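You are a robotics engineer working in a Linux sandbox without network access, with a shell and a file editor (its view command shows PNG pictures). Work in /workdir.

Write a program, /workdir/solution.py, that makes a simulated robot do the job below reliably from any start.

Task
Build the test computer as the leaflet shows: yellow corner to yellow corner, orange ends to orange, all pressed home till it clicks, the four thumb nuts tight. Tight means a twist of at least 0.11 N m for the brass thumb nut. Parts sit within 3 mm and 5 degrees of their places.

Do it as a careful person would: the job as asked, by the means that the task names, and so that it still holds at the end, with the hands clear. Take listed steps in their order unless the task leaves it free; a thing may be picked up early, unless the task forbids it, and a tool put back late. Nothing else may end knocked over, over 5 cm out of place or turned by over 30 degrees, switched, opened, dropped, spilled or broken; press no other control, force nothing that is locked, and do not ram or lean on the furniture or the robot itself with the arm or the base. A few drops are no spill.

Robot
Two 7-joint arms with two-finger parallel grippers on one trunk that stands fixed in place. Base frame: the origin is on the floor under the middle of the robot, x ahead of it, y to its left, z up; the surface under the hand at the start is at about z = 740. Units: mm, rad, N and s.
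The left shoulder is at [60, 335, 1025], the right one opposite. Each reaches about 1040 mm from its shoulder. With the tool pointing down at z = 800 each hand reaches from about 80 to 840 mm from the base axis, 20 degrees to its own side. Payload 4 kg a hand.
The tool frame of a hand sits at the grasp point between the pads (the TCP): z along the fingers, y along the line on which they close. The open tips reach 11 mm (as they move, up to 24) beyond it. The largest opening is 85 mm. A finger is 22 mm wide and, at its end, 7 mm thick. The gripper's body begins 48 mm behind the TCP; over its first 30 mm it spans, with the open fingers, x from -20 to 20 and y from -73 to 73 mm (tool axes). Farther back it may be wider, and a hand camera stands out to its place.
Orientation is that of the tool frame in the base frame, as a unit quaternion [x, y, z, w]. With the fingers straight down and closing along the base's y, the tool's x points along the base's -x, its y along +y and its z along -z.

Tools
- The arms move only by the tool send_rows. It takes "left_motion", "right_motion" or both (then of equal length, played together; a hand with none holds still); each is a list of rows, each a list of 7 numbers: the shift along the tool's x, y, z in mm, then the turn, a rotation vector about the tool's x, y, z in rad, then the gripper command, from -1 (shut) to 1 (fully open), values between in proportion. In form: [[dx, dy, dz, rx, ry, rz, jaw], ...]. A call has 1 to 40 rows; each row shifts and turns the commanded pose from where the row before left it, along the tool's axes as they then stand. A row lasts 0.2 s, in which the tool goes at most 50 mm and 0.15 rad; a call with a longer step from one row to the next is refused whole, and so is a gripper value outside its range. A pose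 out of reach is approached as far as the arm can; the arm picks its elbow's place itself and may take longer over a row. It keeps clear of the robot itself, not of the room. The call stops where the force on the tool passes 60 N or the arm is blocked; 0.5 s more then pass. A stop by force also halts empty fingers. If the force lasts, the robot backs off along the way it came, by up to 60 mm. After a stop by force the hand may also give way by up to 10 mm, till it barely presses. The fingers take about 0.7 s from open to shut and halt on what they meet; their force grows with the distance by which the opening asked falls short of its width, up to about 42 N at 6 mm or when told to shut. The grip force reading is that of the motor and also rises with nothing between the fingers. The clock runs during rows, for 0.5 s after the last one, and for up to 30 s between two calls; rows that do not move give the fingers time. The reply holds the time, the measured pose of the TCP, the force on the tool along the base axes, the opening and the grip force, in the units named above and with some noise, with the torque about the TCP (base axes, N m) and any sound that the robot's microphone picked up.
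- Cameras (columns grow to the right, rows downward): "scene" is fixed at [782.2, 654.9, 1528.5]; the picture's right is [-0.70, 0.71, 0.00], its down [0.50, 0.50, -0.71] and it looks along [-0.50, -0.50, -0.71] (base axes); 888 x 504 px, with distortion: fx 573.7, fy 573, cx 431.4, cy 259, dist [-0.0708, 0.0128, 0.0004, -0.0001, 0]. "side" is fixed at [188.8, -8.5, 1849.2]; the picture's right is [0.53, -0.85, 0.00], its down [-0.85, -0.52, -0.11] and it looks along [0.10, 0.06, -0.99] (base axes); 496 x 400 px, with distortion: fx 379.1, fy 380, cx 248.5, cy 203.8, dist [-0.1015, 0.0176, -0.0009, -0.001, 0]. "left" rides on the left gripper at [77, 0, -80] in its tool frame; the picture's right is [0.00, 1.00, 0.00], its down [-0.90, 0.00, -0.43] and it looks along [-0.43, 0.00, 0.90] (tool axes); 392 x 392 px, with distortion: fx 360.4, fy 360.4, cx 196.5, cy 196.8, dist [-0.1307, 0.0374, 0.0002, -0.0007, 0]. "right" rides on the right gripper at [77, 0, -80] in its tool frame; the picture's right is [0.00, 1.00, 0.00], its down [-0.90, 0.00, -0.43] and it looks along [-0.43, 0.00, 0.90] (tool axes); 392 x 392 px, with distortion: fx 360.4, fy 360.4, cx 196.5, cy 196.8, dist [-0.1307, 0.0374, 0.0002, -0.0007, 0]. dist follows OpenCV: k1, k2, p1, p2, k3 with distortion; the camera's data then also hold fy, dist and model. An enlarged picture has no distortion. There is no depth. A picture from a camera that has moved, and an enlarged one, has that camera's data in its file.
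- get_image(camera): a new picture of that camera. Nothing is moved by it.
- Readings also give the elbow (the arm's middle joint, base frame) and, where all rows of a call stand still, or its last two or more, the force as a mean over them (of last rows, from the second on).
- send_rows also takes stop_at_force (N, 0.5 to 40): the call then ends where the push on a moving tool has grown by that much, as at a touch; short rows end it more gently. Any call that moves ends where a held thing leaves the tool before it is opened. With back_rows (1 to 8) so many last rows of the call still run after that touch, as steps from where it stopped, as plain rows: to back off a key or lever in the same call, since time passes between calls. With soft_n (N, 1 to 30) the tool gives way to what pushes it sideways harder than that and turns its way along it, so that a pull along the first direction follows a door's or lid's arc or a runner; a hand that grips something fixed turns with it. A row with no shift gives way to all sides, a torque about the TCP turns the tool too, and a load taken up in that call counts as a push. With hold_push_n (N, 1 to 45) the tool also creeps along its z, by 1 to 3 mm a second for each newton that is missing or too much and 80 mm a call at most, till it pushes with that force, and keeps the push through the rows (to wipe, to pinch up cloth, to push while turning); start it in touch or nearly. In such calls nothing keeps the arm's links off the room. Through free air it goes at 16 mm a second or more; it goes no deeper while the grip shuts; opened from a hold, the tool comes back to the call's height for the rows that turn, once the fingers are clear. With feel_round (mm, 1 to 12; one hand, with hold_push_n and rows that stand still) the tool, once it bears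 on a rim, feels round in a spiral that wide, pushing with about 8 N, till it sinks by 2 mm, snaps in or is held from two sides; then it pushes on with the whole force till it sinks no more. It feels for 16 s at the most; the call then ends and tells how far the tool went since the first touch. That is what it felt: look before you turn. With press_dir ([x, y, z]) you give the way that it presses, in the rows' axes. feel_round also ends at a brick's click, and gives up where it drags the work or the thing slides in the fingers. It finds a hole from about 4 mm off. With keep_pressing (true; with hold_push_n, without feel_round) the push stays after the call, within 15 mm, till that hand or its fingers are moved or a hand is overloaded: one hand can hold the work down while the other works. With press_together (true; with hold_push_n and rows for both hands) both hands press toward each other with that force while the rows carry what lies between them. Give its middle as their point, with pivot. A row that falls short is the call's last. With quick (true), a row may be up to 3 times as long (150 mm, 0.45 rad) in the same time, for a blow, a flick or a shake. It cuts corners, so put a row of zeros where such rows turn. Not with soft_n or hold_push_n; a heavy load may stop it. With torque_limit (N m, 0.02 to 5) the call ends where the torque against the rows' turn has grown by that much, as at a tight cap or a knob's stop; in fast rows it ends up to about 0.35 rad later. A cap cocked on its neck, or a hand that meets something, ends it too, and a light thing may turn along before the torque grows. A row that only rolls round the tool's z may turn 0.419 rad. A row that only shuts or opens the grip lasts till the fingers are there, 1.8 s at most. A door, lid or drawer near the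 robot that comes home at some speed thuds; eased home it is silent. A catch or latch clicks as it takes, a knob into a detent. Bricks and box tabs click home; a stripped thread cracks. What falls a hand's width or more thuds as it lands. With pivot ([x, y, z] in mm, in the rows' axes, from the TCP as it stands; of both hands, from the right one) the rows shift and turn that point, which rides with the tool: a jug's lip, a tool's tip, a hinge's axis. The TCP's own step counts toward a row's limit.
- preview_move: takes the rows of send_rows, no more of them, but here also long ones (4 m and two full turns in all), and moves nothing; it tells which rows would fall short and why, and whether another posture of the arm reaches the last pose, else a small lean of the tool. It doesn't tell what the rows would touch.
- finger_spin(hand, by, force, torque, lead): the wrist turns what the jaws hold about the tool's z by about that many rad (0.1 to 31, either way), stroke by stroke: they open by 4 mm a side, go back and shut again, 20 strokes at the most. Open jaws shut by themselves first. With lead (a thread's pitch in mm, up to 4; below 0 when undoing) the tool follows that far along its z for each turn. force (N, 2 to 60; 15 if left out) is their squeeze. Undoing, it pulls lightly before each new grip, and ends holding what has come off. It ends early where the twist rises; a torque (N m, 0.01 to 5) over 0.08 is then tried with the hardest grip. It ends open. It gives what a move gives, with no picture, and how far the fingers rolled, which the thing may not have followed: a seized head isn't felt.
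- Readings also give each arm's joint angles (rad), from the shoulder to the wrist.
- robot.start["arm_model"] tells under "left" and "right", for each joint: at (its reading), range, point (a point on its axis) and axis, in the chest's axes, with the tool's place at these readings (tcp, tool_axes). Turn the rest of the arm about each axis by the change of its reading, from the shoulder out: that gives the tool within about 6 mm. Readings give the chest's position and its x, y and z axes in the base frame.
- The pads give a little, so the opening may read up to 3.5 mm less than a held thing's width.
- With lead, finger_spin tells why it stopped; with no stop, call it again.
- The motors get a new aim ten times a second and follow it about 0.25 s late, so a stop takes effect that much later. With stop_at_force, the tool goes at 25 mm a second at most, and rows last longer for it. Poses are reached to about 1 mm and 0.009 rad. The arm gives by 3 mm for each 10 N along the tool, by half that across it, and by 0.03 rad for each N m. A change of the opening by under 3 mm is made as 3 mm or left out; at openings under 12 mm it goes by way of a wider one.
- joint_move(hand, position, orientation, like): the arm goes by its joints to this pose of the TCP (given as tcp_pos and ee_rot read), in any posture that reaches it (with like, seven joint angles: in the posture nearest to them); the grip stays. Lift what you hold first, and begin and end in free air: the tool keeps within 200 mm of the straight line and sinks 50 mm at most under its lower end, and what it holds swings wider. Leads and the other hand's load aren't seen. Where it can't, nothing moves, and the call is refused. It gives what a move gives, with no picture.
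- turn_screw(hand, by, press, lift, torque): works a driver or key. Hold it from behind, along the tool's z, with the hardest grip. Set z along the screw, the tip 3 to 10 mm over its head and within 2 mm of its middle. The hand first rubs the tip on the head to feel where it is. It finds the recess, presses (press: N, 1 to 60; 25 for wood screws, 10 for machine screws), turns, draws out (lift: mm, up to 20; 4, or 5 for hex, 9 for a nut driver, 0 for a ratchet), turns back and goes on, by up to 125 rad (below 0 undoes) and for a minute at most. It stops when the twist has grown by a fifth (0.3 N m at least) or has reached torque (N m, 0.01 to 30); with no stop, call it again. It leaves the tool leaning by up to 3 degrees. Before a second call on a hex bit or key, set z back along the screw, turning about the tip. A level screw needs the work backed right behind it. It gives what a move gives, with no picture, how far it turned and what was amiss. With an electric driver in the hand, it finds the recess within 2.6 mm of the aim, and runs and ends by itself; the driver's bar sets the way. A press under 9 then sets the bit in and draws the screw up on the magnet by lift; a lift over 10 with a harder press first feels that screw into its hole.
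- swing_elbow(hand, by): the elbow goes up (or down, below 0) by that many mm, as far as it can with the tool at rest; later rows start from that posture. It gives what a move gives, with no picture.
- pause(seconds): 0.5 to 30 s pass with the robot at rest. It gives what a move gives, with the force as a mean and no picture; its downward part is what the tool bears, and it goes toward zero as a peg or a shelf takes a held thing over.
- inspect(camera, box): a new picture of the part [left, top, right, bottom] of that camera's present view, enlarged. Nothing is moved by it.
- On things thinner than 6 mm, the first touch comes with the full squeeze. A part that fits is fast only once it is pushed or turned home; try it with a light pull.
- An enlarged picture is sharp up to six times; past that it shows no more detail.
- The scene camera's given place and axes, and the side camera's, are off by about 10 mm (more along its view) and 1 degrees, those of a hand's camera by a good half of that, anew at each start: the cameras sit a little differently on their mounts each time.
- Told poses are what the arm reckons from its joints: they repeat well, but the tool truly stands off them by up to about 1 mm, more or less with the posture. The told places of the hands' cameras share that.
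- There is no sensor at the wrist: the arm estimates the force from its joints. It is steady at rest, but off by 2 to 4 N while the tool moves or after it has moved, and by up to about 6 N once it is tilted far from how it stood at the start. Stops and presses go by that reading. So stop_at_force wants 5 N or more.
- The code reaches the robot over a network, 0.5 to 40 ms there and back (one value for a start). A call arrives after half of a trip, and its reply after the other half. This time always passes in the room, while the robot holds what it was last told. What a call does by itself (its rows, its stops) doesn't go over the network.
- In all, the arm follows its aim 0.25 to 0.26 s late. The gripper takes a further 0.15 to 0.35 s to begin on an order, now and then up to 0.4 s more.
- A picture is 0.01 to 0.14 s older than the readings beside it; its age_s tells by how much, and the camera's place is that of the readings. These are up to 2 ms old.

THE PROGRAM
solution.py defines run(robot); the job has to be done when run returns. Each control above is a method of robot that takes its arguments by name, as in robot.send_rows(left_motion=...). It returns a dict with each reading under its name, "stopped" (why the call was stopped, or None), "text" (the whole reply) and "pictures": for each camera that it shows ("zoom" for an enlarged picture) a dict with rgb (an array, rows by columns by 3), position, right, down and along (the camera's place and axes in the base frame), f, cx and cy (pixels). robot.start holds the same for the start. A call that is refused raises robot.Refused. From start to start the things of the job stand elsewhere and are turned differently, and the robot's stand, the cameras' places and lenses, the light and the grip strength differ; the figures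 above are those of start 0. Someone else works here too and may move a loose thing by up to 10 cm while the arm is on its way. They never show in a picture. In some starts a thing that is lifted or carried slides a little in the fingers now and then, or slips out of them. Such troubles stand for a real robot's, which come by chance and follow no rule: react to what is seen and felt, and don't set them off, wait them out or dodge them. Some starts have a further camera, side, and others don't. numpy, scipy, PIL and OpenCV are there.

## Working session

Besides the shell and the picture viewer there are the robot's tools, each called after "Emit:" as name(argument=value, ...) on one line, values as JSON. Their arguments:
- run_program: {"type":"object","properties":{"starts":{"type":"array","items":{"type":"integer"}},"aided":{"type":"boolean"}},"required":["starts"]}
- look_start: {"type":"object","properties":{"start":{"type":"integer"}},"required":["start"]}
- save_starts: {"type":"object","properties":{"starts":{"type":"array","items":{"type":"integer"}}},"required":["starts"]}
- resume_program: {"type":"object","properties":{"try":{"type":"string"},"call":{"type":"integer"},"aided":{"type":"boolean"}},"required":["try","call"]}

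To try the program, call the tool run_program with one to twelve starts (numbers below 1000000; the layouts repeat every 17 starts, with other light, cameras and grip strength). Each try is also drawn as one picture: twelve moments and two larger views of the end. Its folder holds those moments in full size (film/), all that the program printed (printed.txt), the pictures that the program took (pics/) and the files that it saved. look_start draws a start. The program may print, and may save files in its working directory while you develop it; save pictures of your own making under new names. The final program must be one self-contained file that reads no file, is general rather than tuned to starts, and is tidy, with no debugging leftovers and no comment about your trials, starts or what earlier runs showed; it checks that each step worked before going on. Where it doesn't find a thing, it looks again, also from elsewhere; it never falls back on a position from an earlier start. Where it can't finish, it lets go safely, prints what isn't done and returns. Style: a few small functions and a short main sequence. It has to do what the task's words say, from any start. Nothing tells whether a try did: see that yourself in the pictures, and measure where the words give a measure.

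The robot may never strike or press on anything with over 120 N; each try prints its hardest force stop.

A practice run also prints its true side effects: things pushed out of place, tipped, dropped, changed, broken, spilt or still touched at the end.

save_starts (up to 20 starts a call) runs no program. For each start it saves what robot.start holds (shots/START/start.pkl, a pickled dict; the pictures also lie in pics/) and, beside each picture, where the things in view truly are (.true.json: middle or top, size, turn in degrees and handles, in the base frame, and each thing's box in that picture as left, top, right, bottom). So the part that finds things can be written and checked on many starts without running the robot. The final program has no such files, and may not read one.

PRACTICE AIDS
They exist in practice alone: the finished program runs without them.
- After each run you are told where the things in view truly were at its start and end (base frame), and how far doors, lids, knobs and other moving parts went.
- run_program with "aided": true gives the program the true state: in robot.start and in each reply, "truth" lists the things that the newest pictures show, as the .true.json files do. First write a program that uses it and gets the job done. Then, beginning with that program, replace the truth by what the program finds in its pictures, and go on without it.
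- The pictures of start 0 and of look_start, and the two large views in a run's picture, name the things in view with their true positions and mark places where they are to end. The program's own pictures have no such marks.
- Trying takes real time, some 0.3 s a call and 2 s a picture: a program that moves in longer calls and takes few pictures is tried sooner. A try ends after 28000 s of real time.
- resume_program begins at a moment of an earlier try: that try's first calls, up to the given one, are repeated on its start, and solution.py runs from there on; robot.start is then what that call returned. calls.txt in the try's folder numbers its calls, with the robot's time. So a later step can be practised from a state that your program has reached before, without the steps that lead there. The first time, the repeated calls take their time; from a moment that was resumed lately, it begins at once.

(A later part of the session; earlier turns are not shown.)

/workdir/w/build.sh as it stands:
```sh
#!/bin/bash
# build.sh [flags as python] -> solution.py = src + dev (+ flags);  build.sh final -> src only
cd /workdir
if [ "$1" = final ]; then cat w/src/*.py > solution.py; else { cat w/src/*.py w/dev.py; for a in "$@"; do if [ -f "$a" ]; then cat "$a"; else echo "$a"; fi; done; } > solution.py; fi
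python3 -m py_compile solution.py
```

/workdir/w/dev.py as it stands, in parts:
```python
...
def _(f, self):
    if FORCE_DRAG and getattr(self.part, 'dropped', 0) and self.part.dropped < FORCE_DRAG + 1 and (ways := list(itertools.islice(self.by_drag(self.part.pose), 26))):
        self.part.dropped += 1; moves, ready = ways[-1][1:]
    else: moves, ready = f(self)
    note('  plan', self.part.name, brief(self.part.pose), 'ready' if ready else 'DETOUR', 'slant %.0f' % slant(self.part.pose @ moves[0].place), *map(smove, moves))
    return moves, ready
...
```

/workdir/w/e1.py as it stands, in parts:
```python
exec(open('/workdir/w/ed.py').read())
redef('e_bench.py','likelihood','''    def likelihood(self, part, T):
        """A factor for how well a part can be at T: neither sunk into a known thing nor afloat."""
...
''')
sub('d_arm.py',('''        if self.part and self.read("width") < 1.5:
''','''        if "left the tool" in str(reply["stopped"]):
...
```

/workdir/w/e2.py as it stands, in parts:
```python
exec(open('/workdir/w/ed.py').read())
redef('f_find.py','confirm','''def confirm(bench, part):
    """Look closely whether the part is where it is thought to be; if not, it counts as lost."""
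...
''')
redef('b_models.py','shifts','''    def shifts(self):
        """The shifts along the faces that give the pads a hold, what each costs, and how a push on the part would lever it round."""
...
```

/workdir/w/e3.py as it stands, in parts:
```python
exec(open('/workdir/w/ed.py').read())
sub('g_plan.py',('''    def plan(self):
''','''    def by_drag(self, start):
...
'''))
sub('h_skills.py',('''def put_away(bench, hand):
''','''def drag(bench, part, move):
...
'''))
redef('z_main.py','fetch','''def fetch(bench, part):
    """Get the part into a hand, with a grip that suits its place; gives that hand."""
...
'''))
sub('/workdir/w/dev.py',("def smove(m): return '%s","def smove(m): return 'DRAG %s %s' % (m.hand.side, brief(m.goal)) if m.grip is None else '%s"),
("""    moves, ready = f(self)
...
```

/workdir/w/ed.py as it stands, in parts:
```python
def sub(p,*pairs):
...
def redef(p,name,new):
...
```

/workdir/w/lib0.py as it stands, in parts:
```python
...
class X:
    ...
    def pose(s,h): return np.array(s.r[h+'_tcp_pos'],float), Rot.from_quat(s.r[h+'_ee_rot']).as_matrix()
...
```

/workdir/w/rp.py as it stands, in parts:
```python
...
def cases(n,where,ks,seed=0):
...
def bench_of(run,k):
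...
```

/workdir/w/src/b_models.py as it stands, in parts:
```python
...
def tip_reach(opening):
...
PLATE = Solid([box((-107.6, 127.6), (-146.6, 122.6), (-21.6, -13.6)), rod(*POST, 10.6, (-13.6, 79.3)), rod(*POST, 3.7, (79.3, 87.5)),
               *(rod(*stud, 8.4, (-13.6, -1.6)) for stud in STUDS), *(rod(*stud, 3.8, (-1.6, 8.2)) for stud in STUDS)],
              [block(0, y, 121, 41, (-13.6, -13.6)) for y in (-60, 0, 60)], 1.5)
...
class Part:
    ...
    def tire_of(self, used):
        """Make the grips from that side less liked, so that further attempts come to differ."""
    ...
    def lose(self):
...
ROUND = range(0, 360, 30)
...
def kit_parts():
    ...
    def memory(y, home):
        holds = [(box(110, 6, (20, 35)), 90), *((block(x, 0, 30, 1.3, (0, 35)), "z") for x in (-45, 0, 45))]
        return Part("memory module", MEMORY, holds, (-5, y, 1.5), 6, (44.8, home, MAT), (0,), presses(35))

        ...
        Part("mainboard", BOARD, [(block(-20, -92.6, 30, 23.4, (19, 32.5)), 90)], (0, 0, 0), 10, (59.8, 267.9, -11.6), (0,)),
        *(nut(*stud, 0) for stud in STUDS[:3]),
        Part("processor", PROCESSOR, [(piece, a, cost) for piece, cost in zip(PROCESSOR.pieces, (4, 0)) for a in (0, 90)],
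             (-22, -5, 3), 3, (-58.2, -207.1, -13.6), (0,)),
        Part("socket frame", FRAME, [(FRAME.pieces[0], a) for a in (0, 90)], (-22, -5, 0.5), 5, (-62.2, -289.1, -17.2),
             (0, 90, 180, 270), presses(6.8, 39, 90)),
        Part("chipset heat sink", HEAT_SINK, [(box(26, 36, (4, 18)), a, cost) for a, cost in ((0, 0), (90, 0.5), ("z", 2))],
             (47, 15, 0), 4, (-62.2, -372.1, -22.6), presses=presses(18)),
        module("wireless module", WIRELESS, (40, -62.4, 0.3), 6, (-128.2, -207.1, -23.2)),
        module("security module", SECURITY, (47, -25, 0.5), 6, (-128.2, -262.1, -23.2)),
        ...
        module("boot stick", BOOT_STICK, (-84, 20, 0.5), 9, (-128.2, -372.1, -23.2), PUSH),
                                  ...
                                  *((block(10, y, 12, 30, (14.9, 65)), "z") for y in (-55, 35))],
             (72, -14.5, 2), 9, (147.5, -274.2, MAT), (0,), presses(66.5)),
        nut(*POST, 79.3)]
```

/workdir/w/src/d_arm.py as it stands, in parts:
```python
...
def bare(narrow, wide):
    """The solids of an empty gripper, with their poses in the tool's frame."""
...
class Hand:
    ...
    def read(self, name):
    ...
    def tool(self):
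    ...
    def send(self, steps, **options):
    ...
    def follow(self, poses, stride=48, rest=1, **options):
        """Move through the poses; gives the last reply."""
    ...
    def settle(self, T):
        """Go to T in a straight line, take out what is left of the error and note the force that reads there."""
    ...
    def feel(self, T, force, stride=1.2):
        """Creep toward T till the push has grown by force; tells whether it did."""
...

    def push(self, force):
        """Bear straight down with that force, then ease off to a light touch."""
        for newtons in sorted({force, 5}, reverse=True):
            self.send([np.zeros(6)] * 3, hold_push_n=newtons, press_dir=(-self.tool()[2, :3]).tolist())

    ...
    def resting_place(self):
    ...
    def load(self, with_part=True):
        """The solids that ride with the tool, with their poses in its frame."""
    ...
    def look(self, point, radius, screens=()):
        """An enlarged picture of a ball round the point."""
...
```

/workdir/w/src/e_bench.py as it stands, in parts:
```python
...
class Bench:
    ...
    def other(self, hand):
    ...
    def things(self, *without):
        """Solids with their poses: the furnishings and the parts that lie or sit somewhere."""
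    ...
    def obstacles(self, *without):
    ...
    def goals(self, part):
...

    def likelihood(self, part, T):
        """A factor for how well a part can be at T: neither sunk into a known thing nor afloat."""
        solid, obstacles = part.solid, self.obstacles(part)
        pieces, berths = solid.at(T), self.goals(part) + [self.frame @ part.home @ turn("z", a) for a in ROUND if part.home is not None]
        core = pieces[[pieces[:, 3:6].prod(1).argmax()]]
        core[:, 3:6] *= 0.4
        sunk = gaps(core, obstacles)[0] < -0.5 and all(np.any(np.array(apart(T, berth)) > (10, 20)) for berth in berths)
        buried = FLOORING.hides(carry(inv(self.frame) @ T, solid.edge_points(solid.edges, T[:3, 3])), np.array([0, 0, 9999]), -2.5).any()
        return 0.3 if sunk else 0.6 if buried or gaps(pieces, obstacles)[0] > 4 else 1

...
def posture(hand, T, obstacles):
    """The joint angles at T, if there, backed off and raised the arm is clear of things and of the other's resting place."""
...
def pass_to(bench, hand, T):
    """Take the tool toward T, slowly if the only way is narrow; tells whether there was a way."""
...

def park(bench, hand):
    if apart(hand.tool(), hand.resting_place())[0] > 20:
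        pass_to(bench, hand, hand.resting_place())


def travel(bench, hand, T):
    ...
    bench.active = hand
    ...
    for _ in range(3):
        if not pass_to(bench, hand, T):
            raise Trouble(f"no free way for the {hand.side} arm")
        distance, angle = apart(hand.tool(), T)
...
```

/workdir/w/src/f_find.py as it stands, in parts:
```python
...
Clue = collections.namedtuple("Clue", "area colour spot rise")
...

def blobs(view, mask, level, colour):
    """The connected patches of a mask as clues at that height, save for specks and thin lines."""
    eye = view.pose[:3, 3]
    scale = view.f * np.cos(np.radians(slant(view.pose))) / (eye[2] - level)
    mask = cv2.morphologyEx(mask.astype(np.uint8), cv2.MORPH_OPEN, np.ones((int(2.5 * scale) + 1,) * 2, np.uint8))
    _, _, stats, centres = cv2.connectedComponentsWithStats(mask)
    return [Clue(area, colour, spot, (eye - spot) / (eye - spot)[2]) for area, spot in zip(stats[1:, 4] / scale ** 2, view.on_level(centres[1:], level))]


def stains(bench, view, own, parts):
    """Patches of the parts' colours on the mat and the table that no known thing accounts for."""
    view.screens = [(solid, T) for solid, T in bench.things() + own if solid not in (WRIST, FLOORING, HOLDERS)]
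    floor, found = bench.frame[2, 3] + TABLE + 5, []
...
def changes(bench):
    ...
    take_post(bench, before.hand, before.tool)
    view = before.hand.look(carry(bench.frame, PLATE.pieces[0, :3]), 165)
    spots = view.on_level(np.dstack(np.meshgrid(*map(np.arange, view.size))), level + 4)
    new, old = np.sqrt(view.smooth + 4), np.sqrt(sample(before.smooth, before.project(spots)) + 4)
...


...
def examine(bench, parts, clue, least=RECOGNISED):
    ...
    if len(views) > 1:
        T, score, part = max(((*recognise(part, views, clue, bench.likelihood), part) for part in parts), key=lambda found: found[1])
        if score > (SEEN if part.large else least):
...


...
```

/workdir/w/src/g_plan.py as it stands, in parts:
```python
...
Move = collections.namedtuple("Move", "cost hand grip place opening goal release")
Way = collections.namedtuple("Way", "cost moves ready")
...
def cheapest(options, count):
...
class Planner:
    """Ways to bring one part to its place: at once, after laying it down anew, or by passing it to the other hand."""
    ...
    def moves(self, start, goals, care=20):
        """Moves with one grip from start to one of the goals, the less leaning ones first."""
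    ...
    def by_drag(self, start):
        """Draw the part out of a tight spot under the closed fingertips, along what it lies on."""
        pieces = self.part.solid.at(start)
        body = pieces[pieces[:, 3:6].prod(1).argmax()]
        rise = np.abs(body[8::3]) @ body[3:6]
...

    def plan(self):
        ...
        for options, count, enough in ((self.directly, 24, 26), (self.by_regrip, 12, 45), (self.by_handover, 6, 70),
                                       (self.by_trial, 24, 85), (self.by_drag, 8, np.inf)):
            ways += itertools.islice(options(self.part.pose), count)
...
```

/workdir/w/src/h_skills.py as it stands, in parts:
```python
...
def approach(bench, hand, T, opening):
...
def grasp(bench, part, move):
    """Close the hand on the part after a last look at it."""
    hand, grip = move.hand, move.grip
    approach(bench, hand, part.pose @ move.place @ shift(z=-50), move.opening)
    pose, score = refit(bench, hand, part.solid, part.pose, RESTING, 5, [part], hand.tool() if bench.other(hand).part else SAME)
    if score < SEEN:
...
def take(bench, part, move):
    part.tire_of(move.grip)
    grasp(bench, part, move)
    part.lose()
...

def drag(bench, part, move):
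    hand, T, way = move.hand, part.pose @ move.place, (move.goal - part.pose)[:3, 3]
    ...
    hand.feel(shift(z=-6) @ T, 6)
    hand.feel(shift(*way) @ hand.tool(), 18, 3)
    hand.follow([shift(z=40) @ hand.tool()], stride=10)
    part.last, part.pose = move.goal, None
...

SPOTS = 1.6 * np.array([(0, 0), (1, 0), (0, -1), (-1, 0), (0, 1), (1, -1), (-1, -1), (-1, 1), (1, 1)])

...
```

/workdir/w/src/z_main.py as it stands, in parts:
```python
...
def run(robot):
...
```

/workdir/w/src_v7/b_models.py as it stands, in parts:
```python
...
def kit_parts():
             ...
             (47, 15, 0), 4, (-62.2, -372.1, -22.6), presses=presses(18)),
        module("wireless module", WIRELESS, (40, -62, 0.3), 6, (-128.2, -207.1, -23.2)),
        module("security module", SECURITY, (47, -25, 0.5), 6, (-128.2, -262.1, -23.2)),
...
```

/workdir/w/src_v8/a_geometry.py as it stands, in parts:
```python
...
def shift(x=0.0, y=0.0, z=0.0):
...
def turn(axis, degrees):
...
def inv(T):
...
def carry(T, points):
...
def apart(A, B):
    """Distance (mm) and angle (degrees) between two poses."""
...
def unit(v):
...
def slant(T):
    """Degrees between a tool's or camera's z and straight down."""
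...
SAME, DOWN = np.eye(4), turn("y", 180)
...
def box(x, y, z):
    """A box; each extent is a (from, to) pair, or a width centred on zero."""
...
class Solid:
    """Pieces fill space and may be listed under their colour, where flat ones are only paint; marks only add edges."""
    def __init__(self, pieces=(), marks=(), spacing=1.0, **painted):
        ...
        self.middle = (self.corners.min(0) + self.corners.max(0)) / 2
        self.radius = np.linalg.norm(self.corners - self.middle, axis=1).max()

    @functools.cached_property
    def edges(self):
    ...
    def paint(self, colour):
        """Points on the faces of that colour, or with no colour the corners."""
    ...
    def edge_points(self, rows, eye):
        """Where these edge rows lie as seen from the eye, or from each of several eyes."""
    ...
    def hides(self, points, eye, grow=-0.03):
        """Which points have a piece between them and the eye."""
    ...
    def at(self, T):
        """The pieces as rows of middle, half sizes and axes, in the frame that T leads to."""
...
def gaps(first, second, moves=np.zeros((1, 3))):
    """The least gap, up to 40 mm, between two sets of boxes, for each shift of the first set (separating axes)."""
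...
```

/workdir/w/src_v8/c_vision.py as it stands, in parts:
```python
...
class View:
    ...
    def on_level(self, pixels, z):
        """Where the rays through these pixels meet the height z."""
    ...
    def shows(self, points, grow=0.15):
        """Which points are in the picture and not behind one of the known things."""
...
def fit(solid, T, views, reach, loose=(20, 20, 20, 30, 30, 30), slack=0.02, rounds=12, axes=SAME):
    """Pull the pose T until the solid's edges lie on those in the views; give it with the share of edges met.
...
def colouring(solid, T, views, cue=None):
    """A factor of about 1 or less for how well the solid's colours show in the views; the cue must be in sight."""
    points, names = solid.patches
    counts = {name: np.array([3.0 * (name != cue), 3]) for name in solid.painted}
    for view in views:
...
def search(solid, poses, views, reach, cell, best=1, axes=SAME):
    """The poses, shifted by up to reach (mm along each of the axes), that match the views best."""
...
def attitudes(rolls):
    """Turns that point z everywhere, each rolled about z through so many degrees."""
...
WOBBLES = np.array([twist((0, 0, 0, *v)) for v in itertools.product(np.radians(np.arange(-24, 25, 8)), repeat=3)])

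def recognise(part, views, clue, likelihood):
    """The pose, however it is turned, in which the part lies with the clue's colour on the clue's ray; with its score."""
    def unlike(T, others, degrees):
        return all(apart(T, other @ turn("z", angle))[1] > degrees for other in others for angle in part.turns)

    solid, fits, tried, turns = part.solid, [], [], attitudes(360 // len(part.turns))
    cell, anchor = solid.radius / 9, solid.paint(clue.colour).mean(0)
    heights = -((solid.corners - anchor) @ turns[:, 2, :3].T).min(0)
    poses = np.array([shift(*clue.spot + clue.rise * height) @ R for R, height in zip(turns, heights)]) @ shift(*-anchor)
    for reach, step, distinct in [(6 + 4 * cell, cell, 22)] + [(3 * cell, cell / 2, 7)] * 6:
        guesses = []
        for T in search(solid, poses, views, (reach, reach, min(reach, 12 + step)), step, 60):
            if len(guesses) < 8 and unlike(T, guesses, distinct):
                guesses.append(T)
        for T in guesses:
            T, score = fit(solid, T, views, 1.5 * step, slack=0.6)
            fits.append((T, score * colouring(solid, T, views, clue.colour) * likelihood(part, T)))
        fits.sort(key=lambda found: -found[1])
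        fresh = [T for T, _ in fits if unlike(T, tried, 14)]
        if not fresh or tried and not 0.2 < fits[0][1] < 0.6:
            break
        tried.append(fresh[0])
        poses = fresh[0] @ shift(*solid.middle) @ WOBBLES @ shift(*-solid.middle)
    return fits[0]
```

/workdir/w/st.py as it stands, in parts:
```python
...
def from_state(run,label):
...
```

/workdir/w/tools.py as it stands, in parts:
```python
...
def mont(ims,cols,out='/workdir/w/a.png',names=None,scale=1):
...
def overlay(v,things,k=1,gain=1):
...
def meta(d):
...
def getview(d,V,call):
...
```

```bash
cd /workdir; cat > w/e4.py <<'E'
exec(open('/workdir/w/ed.py').read())
redef('e_bench.py','likelihood','''    def likelihood(self, part, T):
        """A factor for how well a part can be at T: neither sunk into a known thing nor afloat."""
        solid, berths = part.solid, self.goals(part) + [self.frame @ part.home @ turn("z", a) for a in ROUND if part.home is not None]
        if any(distance < 5 and angle < 20 for distance, angle in (apart(T, berth) for berth in berths)):
            return 1
        points = carry(T, solid.edge_points(solid.edges, T[:3, 3]))
        sunk = np.any([other.hides(*(carry(inv(P), points + (0, 0, z)) for z in (2, 14)), -0.5) for other, P in self.things(part)], axis=0).mean()
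        return 0.3 if sunk > 0.4 else 0.6 if sunk > 0.04 or gaps(solid.at(T), self.obstacles(part))[0] > 4 else 1
''')
sub('a_geometry.py',('''        self.radius = np.linalg.norm(self.corners - self.middle, axis=1).max()
''','''        self.radius = np.linalg.norm(self.corners - self.middle, axis=1).max()
        self.body = self.pieces[:, 3:6].prod(1).argmax()
'''))
sub('g_plan.py',('body = pieces[pieces[:, 3:6].prod(1).argmax()]','body = pieces[self.part.solid.body].copy()'))
redef('c_vision.py','recognise','''def recognise(part, views, clue, likelihood):
    """The pose, however it is turned, in which the part lies with the clue's colour on the clue's ray; with its score."""
    def unlike(T, others, degrees):
        return all(apart(T, other @ turn("z", angle))[1] > degrees for other in others for angle in part.turns)

    def weigh(guesses, reach):
        for T, score in (fit(solid, guess, views, reach, slack=0.6) for guess in guesses):
            fits.append((T, score * colouring(solid, T, views, clue.colour) * likelihood(part, T)))
        fits.sort(key=lambda found: -found[1])

    solid, fits, tried, turns = part.solid, [], [], attitudes(360 // len(part.turns))
    cell, anchor, body = solid.radius / 9, solid.paint(clue.colour).mean(0), shift(*solid.pieces[solid.body, :3])
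    heights = -((solid.corners - anchor) @ turns[:, 2, :3].T).min(0)
    poses = np.array([shift(*clue.spot + clue.rise * height) @ R for R, height in zip(turns, heights)]) @ shift(*-anchor)
    for reach, step, distinct in [(6 + 4 * cell, cell, 22)] + [(3 * cell, cell / 2, 7)] * 6:
        guesses = []
        for T in search(solid, poses, views, (reach, reach, min(reach, 12 + step)), step, 60):
            if len(guesses) < 8 and unlike(T, guesses, distinct):
                guesses.append(T)
        weigh(guesses, 1.5 * step)
        fresh = [T for T, _ in fits if unlike(T, tried, 14)]
        if not fresh or tried and not 0.2 < fits[0][1] < 0.6:
            break
        tried.append(fresh[0])
        poses = fresh[0] @ shift(*solid.middle) @ WOBBLES @ shift(*-solid.middle)
    weigh([fits[0][0] @ body @ turn(axis, degrees) @ inv(body) for axis in "xyz" for degrees in (90, 180, 270)], cell)
    return fits[0]
''')
redef('f_find.py','blobs','''def blobs(view, mask, level, colour):
    """The connected patches of a mask as clues at that height or on a known thing over it, save for specks and thin lines."""
    eye, clues = view.pose[:3, 3], []
    scale = view.f * np.cos(np.radians(slant(view.pose))) / (eye[2] - level)
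    mask = cv2.morphologyEx(mask.astype(np.uint8), cv2.MORPH_OPEN, np.ones((int(2.5 * scale) + 1,) * 2, np.uint8))
    _, _, stats, centres = cv2.connectedComponentsWithStats(mask)
    for area, spot in zip(stats[1:, 4] / scale ** 2, view.on_level(centres[1:], level)):
        rise = (eye - spot) / (eye - spot)[2]
        ladder = spot + np.outer(range(0, 130, 2), rise)
        clues.append(Clue(area, colour, ladder[view.shows(ladder).argmax()], rise))
    return clues
''')
sub('f_find.py',('''    view = before.hand.look(carry(bench.frame, PLATE.pieces[0, :3]), 165)
''','''    view = before.hand.look(carry(bench.frame, PLATE.pieces[0, :3]), 165, [(part.solid, part.pose) for part in bench.parts if part.seated])
'''))
redef('e_bench.py','park','''def park(bench, hand):
    """Take the hand to its resting place; tells whether it went there."""
    return apart(hand.tool(), hand.resting_place())[0] > 20 and pass_to(bench, hand, hand.resting_place())
''')
sub('e_bench.py',('        if not pass_to(bench, hand, T):\n','        if not (pass_to(bench, hand, T) or park(bench, hand) and pass_to(bench, hand, T)):\n'))
sub('h_skills.py',('''    part.tire_of(move.grip)
''',''),('''    hand, grip = move.hand, move.grip
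    approach(''','''    hand, grip = move.hand, move.grip
    part.tire_of(grip)
    approach('''),('SPOTS = 1.6 *','SPOTS = 1.35 *'),
('''    hand.feel(shift(*way) @ hand.tool(), 18, 3)
''','''    hand.follow([hand.tool(), shift(*way) @ hand.tool()], stride=2, rest=0, stop_at_force=15, **hand.bearing_down(7))
'''))
sub('d_arm.py',('''    def push(self, force):
''','''    def bearing_down(self, force):
        return dict(hold_push_n=force, press_dir=(-self.tool()[2, :3]).tolist())

    def push(self, force):
'''),('self.send([np.zeros(6)] * 3, hold_push_n=newtons, press_dir=(-self.tool()[2, :3]).tolist())','self.send([np.zeros(6)] * 3, **self.bearing_down(newtons))'))
sub('h_skills.py',('hand.follow([hand.tool(), shift(*way)','hand.send([np.zeros(6)] * 3, **hand.bearing_down(7))\n    hand.follow([shift(*way)'))
sub('b_models.py',('(40, -62.4, 0.3)','(40, -62, 0.3)'),('(-5, y, 1.5)','(-4.6, y, 1.5)'),('(72, -14.5, 2), 9','(72.4, -14.5, 2), 9'))
E
python3 w/e4.py; sed -i 's/SP=1.6/SP=1.35/' w/t35.py
cat > w/t44.py <<'E'
# re-run recorded recognitions
exec(open('/workdir/w/st.py').read())
pat,lo=sys.argv[1],float(sys.argv[2]); ims=[];names=[]
for d in sorted(glob.glob('/workdir/runs/'+pat)):
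    V,M=meta(d); run=d.split('/')[-1]
    marks=[(int(l.split(' call ')[1].split()[0]),int(l.split('before ')[1].split()[0])) for l in open(d+'/log.txt') if 'CHECKPOINT' in l]
    for m in M:
        if 'recognise' not in m.get('label','') or m['score']<lo: continue
        c=int(m['label'].split('_')[0]); ks=[k for n,k in marks if n<c]
        if not ks: continue
        b=from_state(run,ks[-1]); s=globals()[m['solid']]; p=b.parts[ks[-1]]
        if p.solid is not s: continue
        p.pose=None; views=[getview(d,V,k) for k in m['views']]
        L=b.likelihood(p,m['T']); T,sc=recognise(p,views,Clue(*m['clue']),b.likelihood)
        dd,a=min((apart(T,m['T']@turn('z',t)) for t in p.turns),key=lambda x:x[1])
        if L<1 or dd>3 or a>20:
            print(run[-3:],c,m['solid'],'old %.2f L%.1f'%(m['score'],L),np.round((inv(b.frame)@m['T'])[:3,3]),'new %.2f'%sc,np.round((inv(b.frame)@T)[:3,3]),'%.0f deg'%a,flush=True)
            if max(sc,m['score'])>.36: ims.append(overlay(views[0],[(s,m['T']),(s,T)],1,1.3)[70:320,70:320]); names.append('%s %d %.2f>%.2f'%(run[-3:],c,m['score'],sc))
mont(ims,5,names=names)
E
time python3 w/t44.py '030_*' 0.28
```

```text
122 997 BEEPER old 0.95 L0.3 [-13.  -6.   2.] new 0.38 [-34.   5.   3.] 127 deg
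124 518 WIRELESS old 0.30 L0.6 [-57.  67.  -2.] new 0.18 [-62.  85.  -1.] 15 deg
124 1045 BOOT_STICK old 0.44 L1.0 [ 40. -15.  13.] new 0.59 [41. 41. 13.] 179 deg
126 373 NUT old 0.62 L0.3 [-87. -30.  -2.] new 0.06 [-80. -42.  -1.] 87 deg
128 410 WIRELESS old 0.41 L1.0 [100. 277. -12.] new 0.43 [ 99. 256. -30.] 89 deg
132 475 WIRELESS old 0.52 L0.6 [71. 39. -3.] new 0.52 [53. 37. 15.] 90 deg
134 598 SECURITY old 0.51 L1.0 [-31.  60.  11.] new 0.62 [-65.  61.  10.] 180 deg
134 642 SECURITY old 0.49 L1.0 [-30.  60.  11.] new 0.62 [-64.  60.  10.] 180 deg
134 846 BEEPER old 0.87 L0.3 [-57.  18.  -4.] new 0.26 [-57.  18.  -4.] 0 deg
134 861 BEEPER old 0.80 L0.3 [-60.  28.  -1.] new 0.21 [-61.  29.  -2.] 28 deg
134 877 BEEPER old 0.28 L0.3 [-37.  14.   3.] new 0.27 [-60.  28.  -0.] 89 deg
real	6m8.539s
user	6m6.822s
sys	0m1.316s
```

View /workdir/w/a.png

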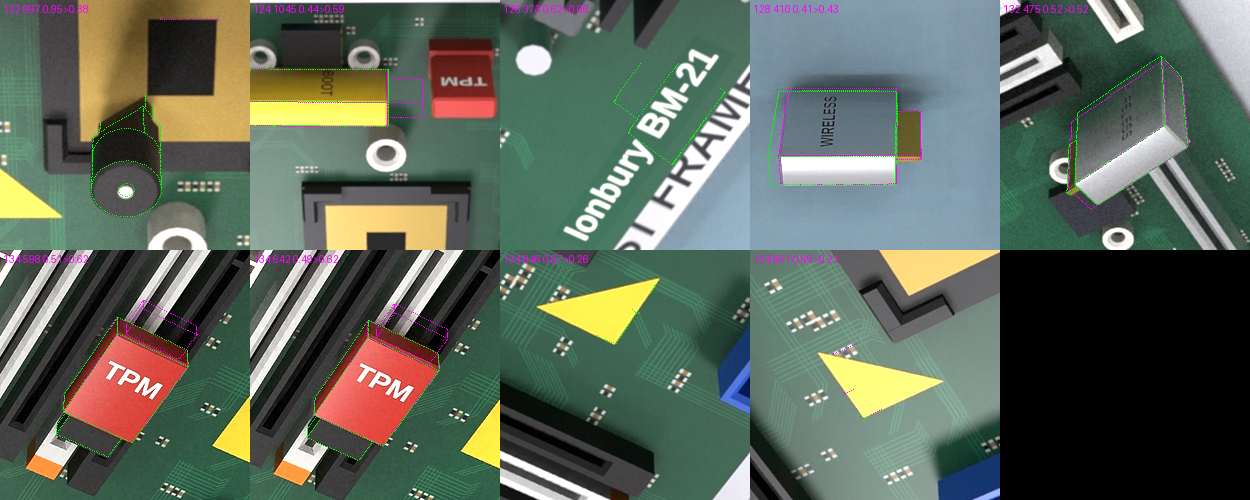

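```bash
cd /workdir; python3 - <<'E'
exec(open('/workdir/w/ed.py').read())
sub('e_bench.py',('for z in (2, 14))','for z in (1.2, 14))'))
sub('c_vision.py',('np.array([3.0 * (name != cue), 3])','np.array([2.0 * (name != cue), 3])'))
E
(python3 w/t44.py '030_start128' 0.28; python3 w/t44.py '030_start122' 0.5) > w/t44.out 2>&1 &
w/build.sh 'WALL=12' 'SKIP_TIGHT=True' 'ONLY=(0,1,7,8,9,10)' 'FORCE_DRAG=2' 'DROPS=("thumb nut","wireless module","security module","beeper module","boot stick")'; grep CHECKPOINT runs/030_start128/log.txt
```

```text
[227 286 c43] CHECKPOINT before 0 mainboard call 227 MB 248
[265 341 c45] CHECKPOINT before 1 thumb nut call 265 MB 248
[366 494 c54] CHECKPOINT before 7 wireless module call 366 MB 248
[529 814 c96] CHECKPOINT before 8 security module call 529 MB 248
[593 901 c105] CHECKPOINT before 9 beeper module call 593 MB 248
[760 1182 c125] CHECKPOINT before 10 boot stick call 760 MB 273
```

Emit:
resume_program(try="030_start128", call=265)

```text
start 128: the program ran to its end; ended at 1013 s after 383 calls; force stops 0; side effects: none; picture: runs/031_start128/film.png
truly, at the start (base frame, mm): green mainboard middle [608.0, 35.0, 782.0], turned -90.0 degrees; processor middle [490.0, -440.0, 767.0], turned -90.0 degrees; brass thumb nut middle [462.0, 164.0, 758.0], turned 65.0 degrees; brass thumb nut middle [377.0, 46.0, 747.0], turned 59.0 degrees; brass thumb nut middle [405.0, 128.0, 758.0], turned -50.0 degrees; brass thumb nut middle [404.0, -47.0, 758.0], turned -55.0 degrees; socket frame middle [486.0, -522.0, 764.0], turned -90.0 degrees; chipset heat sink middle [384.0, -659.0, 754.0], turned -135.0 degrees; wireless module middle [385.0, -492.0, 754.0], turned -59.0 degrees; security module middle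 [420.0, -495.0, 769.0], turned -90.0 degrees; beeper module middle [445.0, -608.0, 757.0], turned -38.0 degrees; boot stick middle [420.0, -605.0, 778.0], turned -90.0 degrees; white memory module middle [593.0, -586.0, 769.0], turned -90.0 degrees; white memory module middle [593.0, -634.0, 769.0], turned -90.0 degrees; tower cooler middle [603.0, -445.0, 808.0], turned -90.0 degrees; cooler fan middle [603.0, -528.0, 792.0], turned -90.0 degrees
truly, at the end (base frame, mm): green mainboard middle [547.0, -233.0, 794.0], turned -90.0 degrees; processor middle [490.0, -440.0, 767.0], turned -90.0 degrees; brass thumb nut middle [462.0, 164.0, 758.0], turned 65.0 degrees; brass thumb nut middle [377.0, 46.0, 747.0], turned 59.0 degrees; brass thumb nut middle [405.0, 128.0, 758.0], turned -50.0 degrees; brass thumb nut middle [600.0, -329.0, 790.0], turned -136.0 degrees; socket frame middle [486.0, -522.0, 764.0], turned -90.0 degrees; chipset heat sink middle [383.0, -658.0, 754.0], turned -135.0 degrees; wireless module middle [587.0, -295.0, 796.0], turned 90.0 degrees; security module middle [580.0, -245.0, 785.0], turned -75.0 degrees; beeper module middle [445.0, -608.0, 757.0], turned -38.0 degrees; boot stick middle [420.0, -605.0, 778.0], turned -90.0 degrees; white memory module middle [593.0, -586.0, 769.0], turned -90.0 degrees; white memory module middle [593.0, -634.0, 769.0], turned -90.0 degrees; tower cooler middle [603.0, -445.0, 808.0], turned -90.0 degrees; cooler fan middle [603.0, -528.0, 792.0], turned -90.0 degrees
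Attempt 1: dev drop.
Attempt 1: dev drop.
Attempt 1: dev drop.
WALL LIMIT
```

```bash
cd /workdir; cat w/t44.out; grep -E "DRAG|feel drag|recognise|TROUBLE|STOPPED" runs/031_start128/log.txt | sed -E 's/^\[([0-9]+) [^]]*\] +/\1 /; s/ +/ /g; s/\[ /[/g; s/ module//; s/mid .*//; s/DETOUR//' | cut -c1-130; grep "stop_at_force': 15" -B1 runs/031_start128/raw.txt | sed -E 's/q \[[^]]*\]//; s/(left|right) joints allow[^]]*\]//; s/.press_dir[^]]*\]//' | cut -c1-250
```

```text
Traceback (most recent call last):
  File "/workdir/w/t44.py", line 19, in <module>
    mont(ims,5,names=names)
    ~~~~^^^^^^^^^^^^^^^^^^^
  File "<string>", line 17, in mont
ValueError: max() iterable argument is empty
122 997 BEEPER old 0.95 L0.3 [-13.  -6.   2.] new 0.38 [-34.   5.   3.] 127 deg
287 TROUBLE dev_drop dev drop
305 recognise thumb nut None 318 [-34. 61.] 3 views 0.71 L 1 [-31.6 57.9 7.9] tilt 1 
305 plan thumb nut [-31.6 57.9 7.9] tilt 1  slant 0 DRAG left [48.4 57.7 7.9] tilt 1
313 feel drag 6 True short by [-0.4 0.7 4.9] F [-0.3 1.1 0.9]
331 recognise thumb nut None 0 [48. 58.] 3 views 0.09 L 0.6 [55. 64.1 4.7] tilt 55 
344 recognise thumb nut None 334 [-15. 63.] 3 views 0.62 L 1 [-14.2 53.3 15.4] tilt 90 
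344 plan thumb nut [-14.2 53.3 15.4] tilt 90  slant 0 DRAG left [-44.2 53.3 15.4] tilt 90
351 feel drag 6 False short by [0.2 -0.2 3. ] F [0. -0.9 3.7]
368 recognise thumb nut None 0 [-45. 59.] 3 views 0.66 L 1 [-31.1 52.3 15.3] tilt 90 
436 recognise wireless None 0 [101. 265.] 3 views 0.48 L 1 [100. 276.5 -12.4] tilt 90 
455 TROUBLE dev_drop dev drop
471 recognise wireless None 1146 [-35. 13.] 3 views 0.72 L 1 [-17.8 21.5 8.7] tilt 88 
471 plan wireless [-17.8 21.5 8.7] tilt 88  slant 0 DRAG right [-2.8 -4.6 8.7] tilt 88
477 feel drag 6 True short by [0.2 -0.1 4.7] F [-0.3 -1.8 0.9]
493 recognise wireless None 0 [-13. -10.] 3 views 0.7 L 1 [-13.9 16.6 8.7] tilt 89 
493 plan wireless [-13.9 16.6 8.7] tilt 89  slant 0 DRAG right [24.4 48.6 8.7] tilt 89
499 feel drag 6 True short by [0.5 0.2 5.4] F [1.1 -1.2 0.3]
514 recognise wireless None 0 [14. 43.] 3 views 0.18 L 0.6 [-3.4 38.8 46.6] tilt 129 
526 recognise wireless None 1118 [-31. 8.] 3 views 0.71 L 1 [-14.3 15.9 8.2] tilt 88 
557 recognise wireless None 0 [-20. 266.] 3 views 0.44 L 1 [-19.1 277.4 -12.6] tilt 89 
610 TROUBLE dev_drop dev drop
625 recognise security None 528 [36. -13.] 3 views 0.61 L 1 [22.7 -15.8 3.8] tilt 75 
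625 plan security [22.7 -15.8 3.8] tilt 75  slant 0 DRAG right [-24.3 -32.8 3.8] tilt 75
631 feel drag 6 True short by [0.9 0.6 3.2] F [0.4 -0.3 2.3]
648 recognise security None 0 [-15. -31.] 3 views 0.09 L 1 [-12.8 -43.2 32.6] tilt 145 
[314 421.9] send_rows l 3 {'hold_push_n': 7, } [515.9, -173.9, 823.6] F [-1.8, 2.8, 7.0] M [-0.08, 0.24, 0.09] w 0.0 21.2  
[315 431.1] send_rows l 40 {'stop_at_force': 15, 'hold_push_n': 7, } [591.6, -172.9, 817.9] F [0.2, 0.9, 1.7] M [-0.32, 0.25, -0.07] w 0.0 25.3  left hand out of reach, approached as far as the arm can: row 38 (row 38: joint 4 at its end (1 is at the
--
[352 491.1] send_rows l 3 {'hold_push_n': 7, } [533.1, -169.8, 825.0] F [-0.7, 0.1, 7.5] M [0.02, 0.05, 0.06] w 0.0 21.7  
[353 494.6] send_rows l 15 {'stop_at_force': 15, 'hold_push_n': 7, } [501.5, -171.7, 823.7] F [-0.5, -1.8, 5.8] M [-0.07, 0.37, 0.08] w 0.0 20.5  
--
[478 732.8] send_rows r 3 {'hold_push_n': 7, } [513.4, -220.1, 816.8] F [-1.9, -2.3, 8.3] M [0.41, 0.07, 0.12] w 0.0 20.9  
[479 736.3] send_rows r 15 {'stop_at_force': 15, 'hold_push_n': 7, } [527.6, -244.6, 814.8] F [-3.3, 2.0, 6.9] M [0.12, 0.13, 0.1] w 0.0 25.1  
--
[500 771.3] send_rows r 3 {'hold_push_n': 7, } [517.2, -224.3, 816.6] F [0.8, -0.6, 6.9] M [0.22, 0.22, 0.05] w 0.0 21.6  
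[501 776.8] send_rows r 25 {'stop_at_force': 15, 'hold_push_n': 7, } [554.3, -193.3, 802.4] F [-2.9, -2.7, 7.5] M [0.02, -0.08, 0.11] w 0.0 20.8  
--
[632 989.2] send_rows r 3 {'hold_push_n': 7, } [587.6, -244.4, 815.0] F [0.0, -0.8, 6.2] M [0.08, -0.06, 0.0] w 0.0 24.1  
[633 994.2] send_rows r 25 {'stop_at_force': 15, 'hold_push_n': 7, } [554.8, -256.2, 805.9] F [3.7, -0.6, 1.7] M [0.21, 0.28, 0.0] w 0.0 24.4   stopped in row 23 (right hand): the force on the tool changed by as much as was asked; the commanded pose 
```

```bash
cd /workdir; cat > w/e5.py <<'E'
exec(open('/workdir/w/ed.py').read())
redef('g_plan.py','by_drag','''    def shove(self, pieces, way):
        """A hand and a pose from which its closed fingertips can push the part's pieces along the way; or None."""
        body, (tips, _), (wrist, _) = pieces[self.part.solid.body], *bare(0, 0)
        behind = np.outer(np.arange(-50, 0), unit(way[-1]))
        for lean, rise, bearing, roll in itertools.product((0, 20, 35), (0, 2), ROUND, (0, 90)):
            T = shift(*body[:3] + (0, 0, rise + lean / 8)) @ turn("z", bearing) @ turn("x", lean) @ turn("z", roll) @ DOWN @ shift(z=-tip_reach(0))
            T = shift(*behind[(gaps(tips.at(T), pieces, behind) < 1.5).argmax() - 1]) @ T
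            if gaps(tips.at(T), self.obstacles, way).min() > 0.5 and gaps(wrist.at(T), self.obstacles, way).min() > 7:
                for hand in self.bench.hands:
                    if all(posture(hand, P, self.obstacles) is not None for P in (T, shift(*way[-1]) @ T)):
                        return hand, T
        return None

    def by_nudge(self, start):
        """Push the part out of a tight spot, along what it lies on."""
        pieces, slim = self.part.solid.at(start), self.part.solid.at(start)
        slim[:, 3:6] = np.maximum(slim[:, 3:6] - 2.5, 0.1)
        foot = Solid([box(1, 1, (carry(start, self.part.solid.corners)[:, 2].min() - 6, start[2, 3]))]).at(shift(*carry(start, self.part.solid.middle)[:2]))
        for length, bearing in itertools.product((12, 25, 45, 75), range(0, 360, 15)):
            way = carry(turn("z", bearing), np.linspace(0, (length, 0, 0), 12))
            goal, spare = shift(*way[-1]) @ start, gaps(slim, self.obstacles, way)
            if spare.min() > min(spare[0], 0) - 0.1 and gaps(foot, self.obstacles, 1.2 * way).max() < 0 and (shove := self.shove(pieces, way)):
                then = cheapest(self.moves(goal, [goal], 90), 2)
                yield Way(70 + length / 10 + (then.cost if then else 99), [Move(0, shove[0], None, inv(start) @ shove[1], 0, goal, 0)], False)
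''')
sub('g_plan.py',('(self.by_drag, 8, np.inf)','(self.by_nudge, 20, np.inf)'))
redef('h_skills.py','drag','''def nudge(bench, part, move):
    hand, T = move.hand, part.pose @ move.place
    approach(bench, hand, shift(z=30) @ T, 0)
    hand.settle(shift(z=20) @ T)
    if not hand.feel(T, 7, 2):
        hand.feel(move.goal @ move.place, 12, 3)
        part.pose = move.goal
    hand.follow([shift(z=40) @ hand.tool()], stride=10)
    part.lose()
''')
sub('z_main.py',('drag(bench','nudge(bench'))
sub('d_arm.py',('''    def bearing_down(self, force):
        return dict(hold_push_n=force, press_dir=(-self.tool()[2, :3]).tolist())

''',''),('self.send([np.zeros(6)] * 3, **self.bearing_down(newtons))','self.send([np.zeros(6)] * 3, hold_push_n=newtons, press_dir=(-self.tool()[2, :3]).tolist())'))
sub('/workdir/w/dev.py',('self.by_drag(self.part.pose), 26','self.by_nudge(self.part.pose), 20'))
E
python3 w/e5.py; cat > w/t45.py <<'E'
exec(open('/workdir/w/rp.py').read())
C=pickle.load(open('/workdir/w/cases.pkl','rb')); B=pickle.load(open('/workdir/w/bad.pkl','rb'))
for where in sys.argv[1:]:
    out=[]
    for i in B[where]:
        run,k,T=C[where][i]; b=bench_of(run,k); p=b.parts[k]; old=p.pose; p.pose=T; P=Planner(b,p); t=time.time()
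        m=cheapest(P.by_nudge(T),20); p.pose=old
        out.append('%d%s:%s(%.0fs)'%(i,p.name[0],'%.0f/%.0fmm'%(m.cost,apart(T,m.moves[0].goal)[0]) if m else '-',time.time()-t))
    print(where,*out,flush=True)
E
python3 w/t45.py scatter & time python3 w/t45.py board; wait
```

```text
scatter 3t:101/12mm(5s) 36w:170/12mm(5s) 91b:84/12mm(7s) 95b:91/45mm(11s) 117b:86/25mm(10s) 134w:83/12mm(4s) 142b:79/25mm(6s) 156w:81/12mm(4s) 161w:78/12mm(4s) 166b:77/25mm(5s) 186b:104/12mm(3s) 204w:79/12mm(3s) 209w:80/25mm(5s) 211b:80/12mm(2s) 214b:76/12mm(4s) 233w:170/12mm(5s) 240t:83/25mm(5s)
board 23s:170/12mm(4s) 25b:170/12mm(12s) 26b:83/25mm(6s) 28b:79/12mm(5s) 30b:170/12mm(1s) 39t:-(2s) 56s:-(1s) 60b:80/25mm(12s) 62b:170/12mm(4s) 63b:82/12mm(12s) 65b:80/12mm(6s) 86w:80/12mm(1s) 90s:83/12mm(2s) 102b:80/12mm(1s) 105b:170/12mm(1s) 110t:76/12mm(1s) 111t:80/12mm(3s) 113t:170/12mm(6s) 121w:80/12mm(1s) 129s:170/12mm(3s) 130s:79/12mm(2s) 134b:82/12mm(6s) 138b:170/12mm(3s) 139b:170/12mm(2s) 140b:-(1s) 141b:78/25mm(1s) 143b:134/12mm(1s) 163s:83/12mm(1s) 167s:84/25mm(2s) 168b:78/12mm(3s) 171b:132/12mm(9s) 179b:77/12mm(1s) 203s:170/12mm(3s) 205b:80/25mm(1s) 208b:170/12mm(6s) 209b:-(2s) 215b:81/12mm(2s)
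real	2m13.857s
user	3m42.700s
sys	0m0.460s
```

```bash
cd /workdir; python3 - <<'E'
exec(open('/workdir/w/ed.py').read())
sub('g_plan.py',('70 + length / 10 + (then.cost if then else 99)','70 + (then.cost + length / 10 if then else 99 - length / 10)'),('(self.by_nudge, 20, np.inf)','(self.by_nudge, None, np.inf)'))
E
sed -i 's/by_nudge(T),20/by_nudge(T),None/' w/t45.py; python3 w/t45.py scatter & time python3 w/t45.py board; wait
```

```text
scatter 3t:101/12mm(4s) 36w:162/75mm(6s) 91b:80/25mm(18s) 95b:87/75mm(11s) 117b:81/45mm(14s) 134w:79/25mm(7s) 142b:79/25mm(6s) 156w:81/12mm(4s) 161w:78/12mm(5s) 166b:77/25mm(6s) 186b:104/12mm(4s) 204w:79/12mm(4s) 209w:80/25mm(5s) 211b:80/12mm(4s) 214b:76/12mm(4s) 233w:166/25mm(6s) 240t:83/25mm(6s)
board 23s:168/12mm(4s) 25b:166/25mm(11s) 26b:83/25mm(5s) 28b:79/12mm(4s) 30b:168/12mm(0s) 39t:-(2s) 56s:-(1s) 60b:80/25mm(10s) 62b:168/12mm(4s) 63b:82/12mm(9s) 65b:80/12mm(6s) 86w:80/12mm(1s) 90s:83/12mm(2s) 102b:80/12mm(1s) 105b:168/12mm(1s) 110t:76/12mm(1s) 111t:80/12mm(3s) 113t:166/25mm(6s) 121w:80/12mm(1s) 129s:166/25mm(3s) 130s:79/12mm(2s) 134b:82/12mm(7s) 138b:168/12mm(3s) 139b:168/12mm(3s) 140b:-(1s) 141b:78/25mm(1s) 143b:134/12mm(1s) 163s:83/12mm(2s) 167s:84/25mm(2s) 168b:78/12mm(4s) 171b:132/12mm(11s) 179b:77/12mm(1s) 203s:168/12mm(3s) 205b:80/25mm(2s) 208b:166/25mm(8s) 209b:-(2s) 215b:81/12mm(2s)
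real	2m18.197s
user	4m13.724s
sys	0m0.445s
```

```bash
cd /workdir; cp -r w/src w/src_v9; w/build.sh 'WALL=75' 'if START < 1000: SKIP_TIGHT, ONLY, FORCE_DRAG, DROPS = True, (0,1,7,8,9,10), 1, ("thumb nut","wireless module","security module","beeper module","boot stick")'
```

```text
(no output)
```

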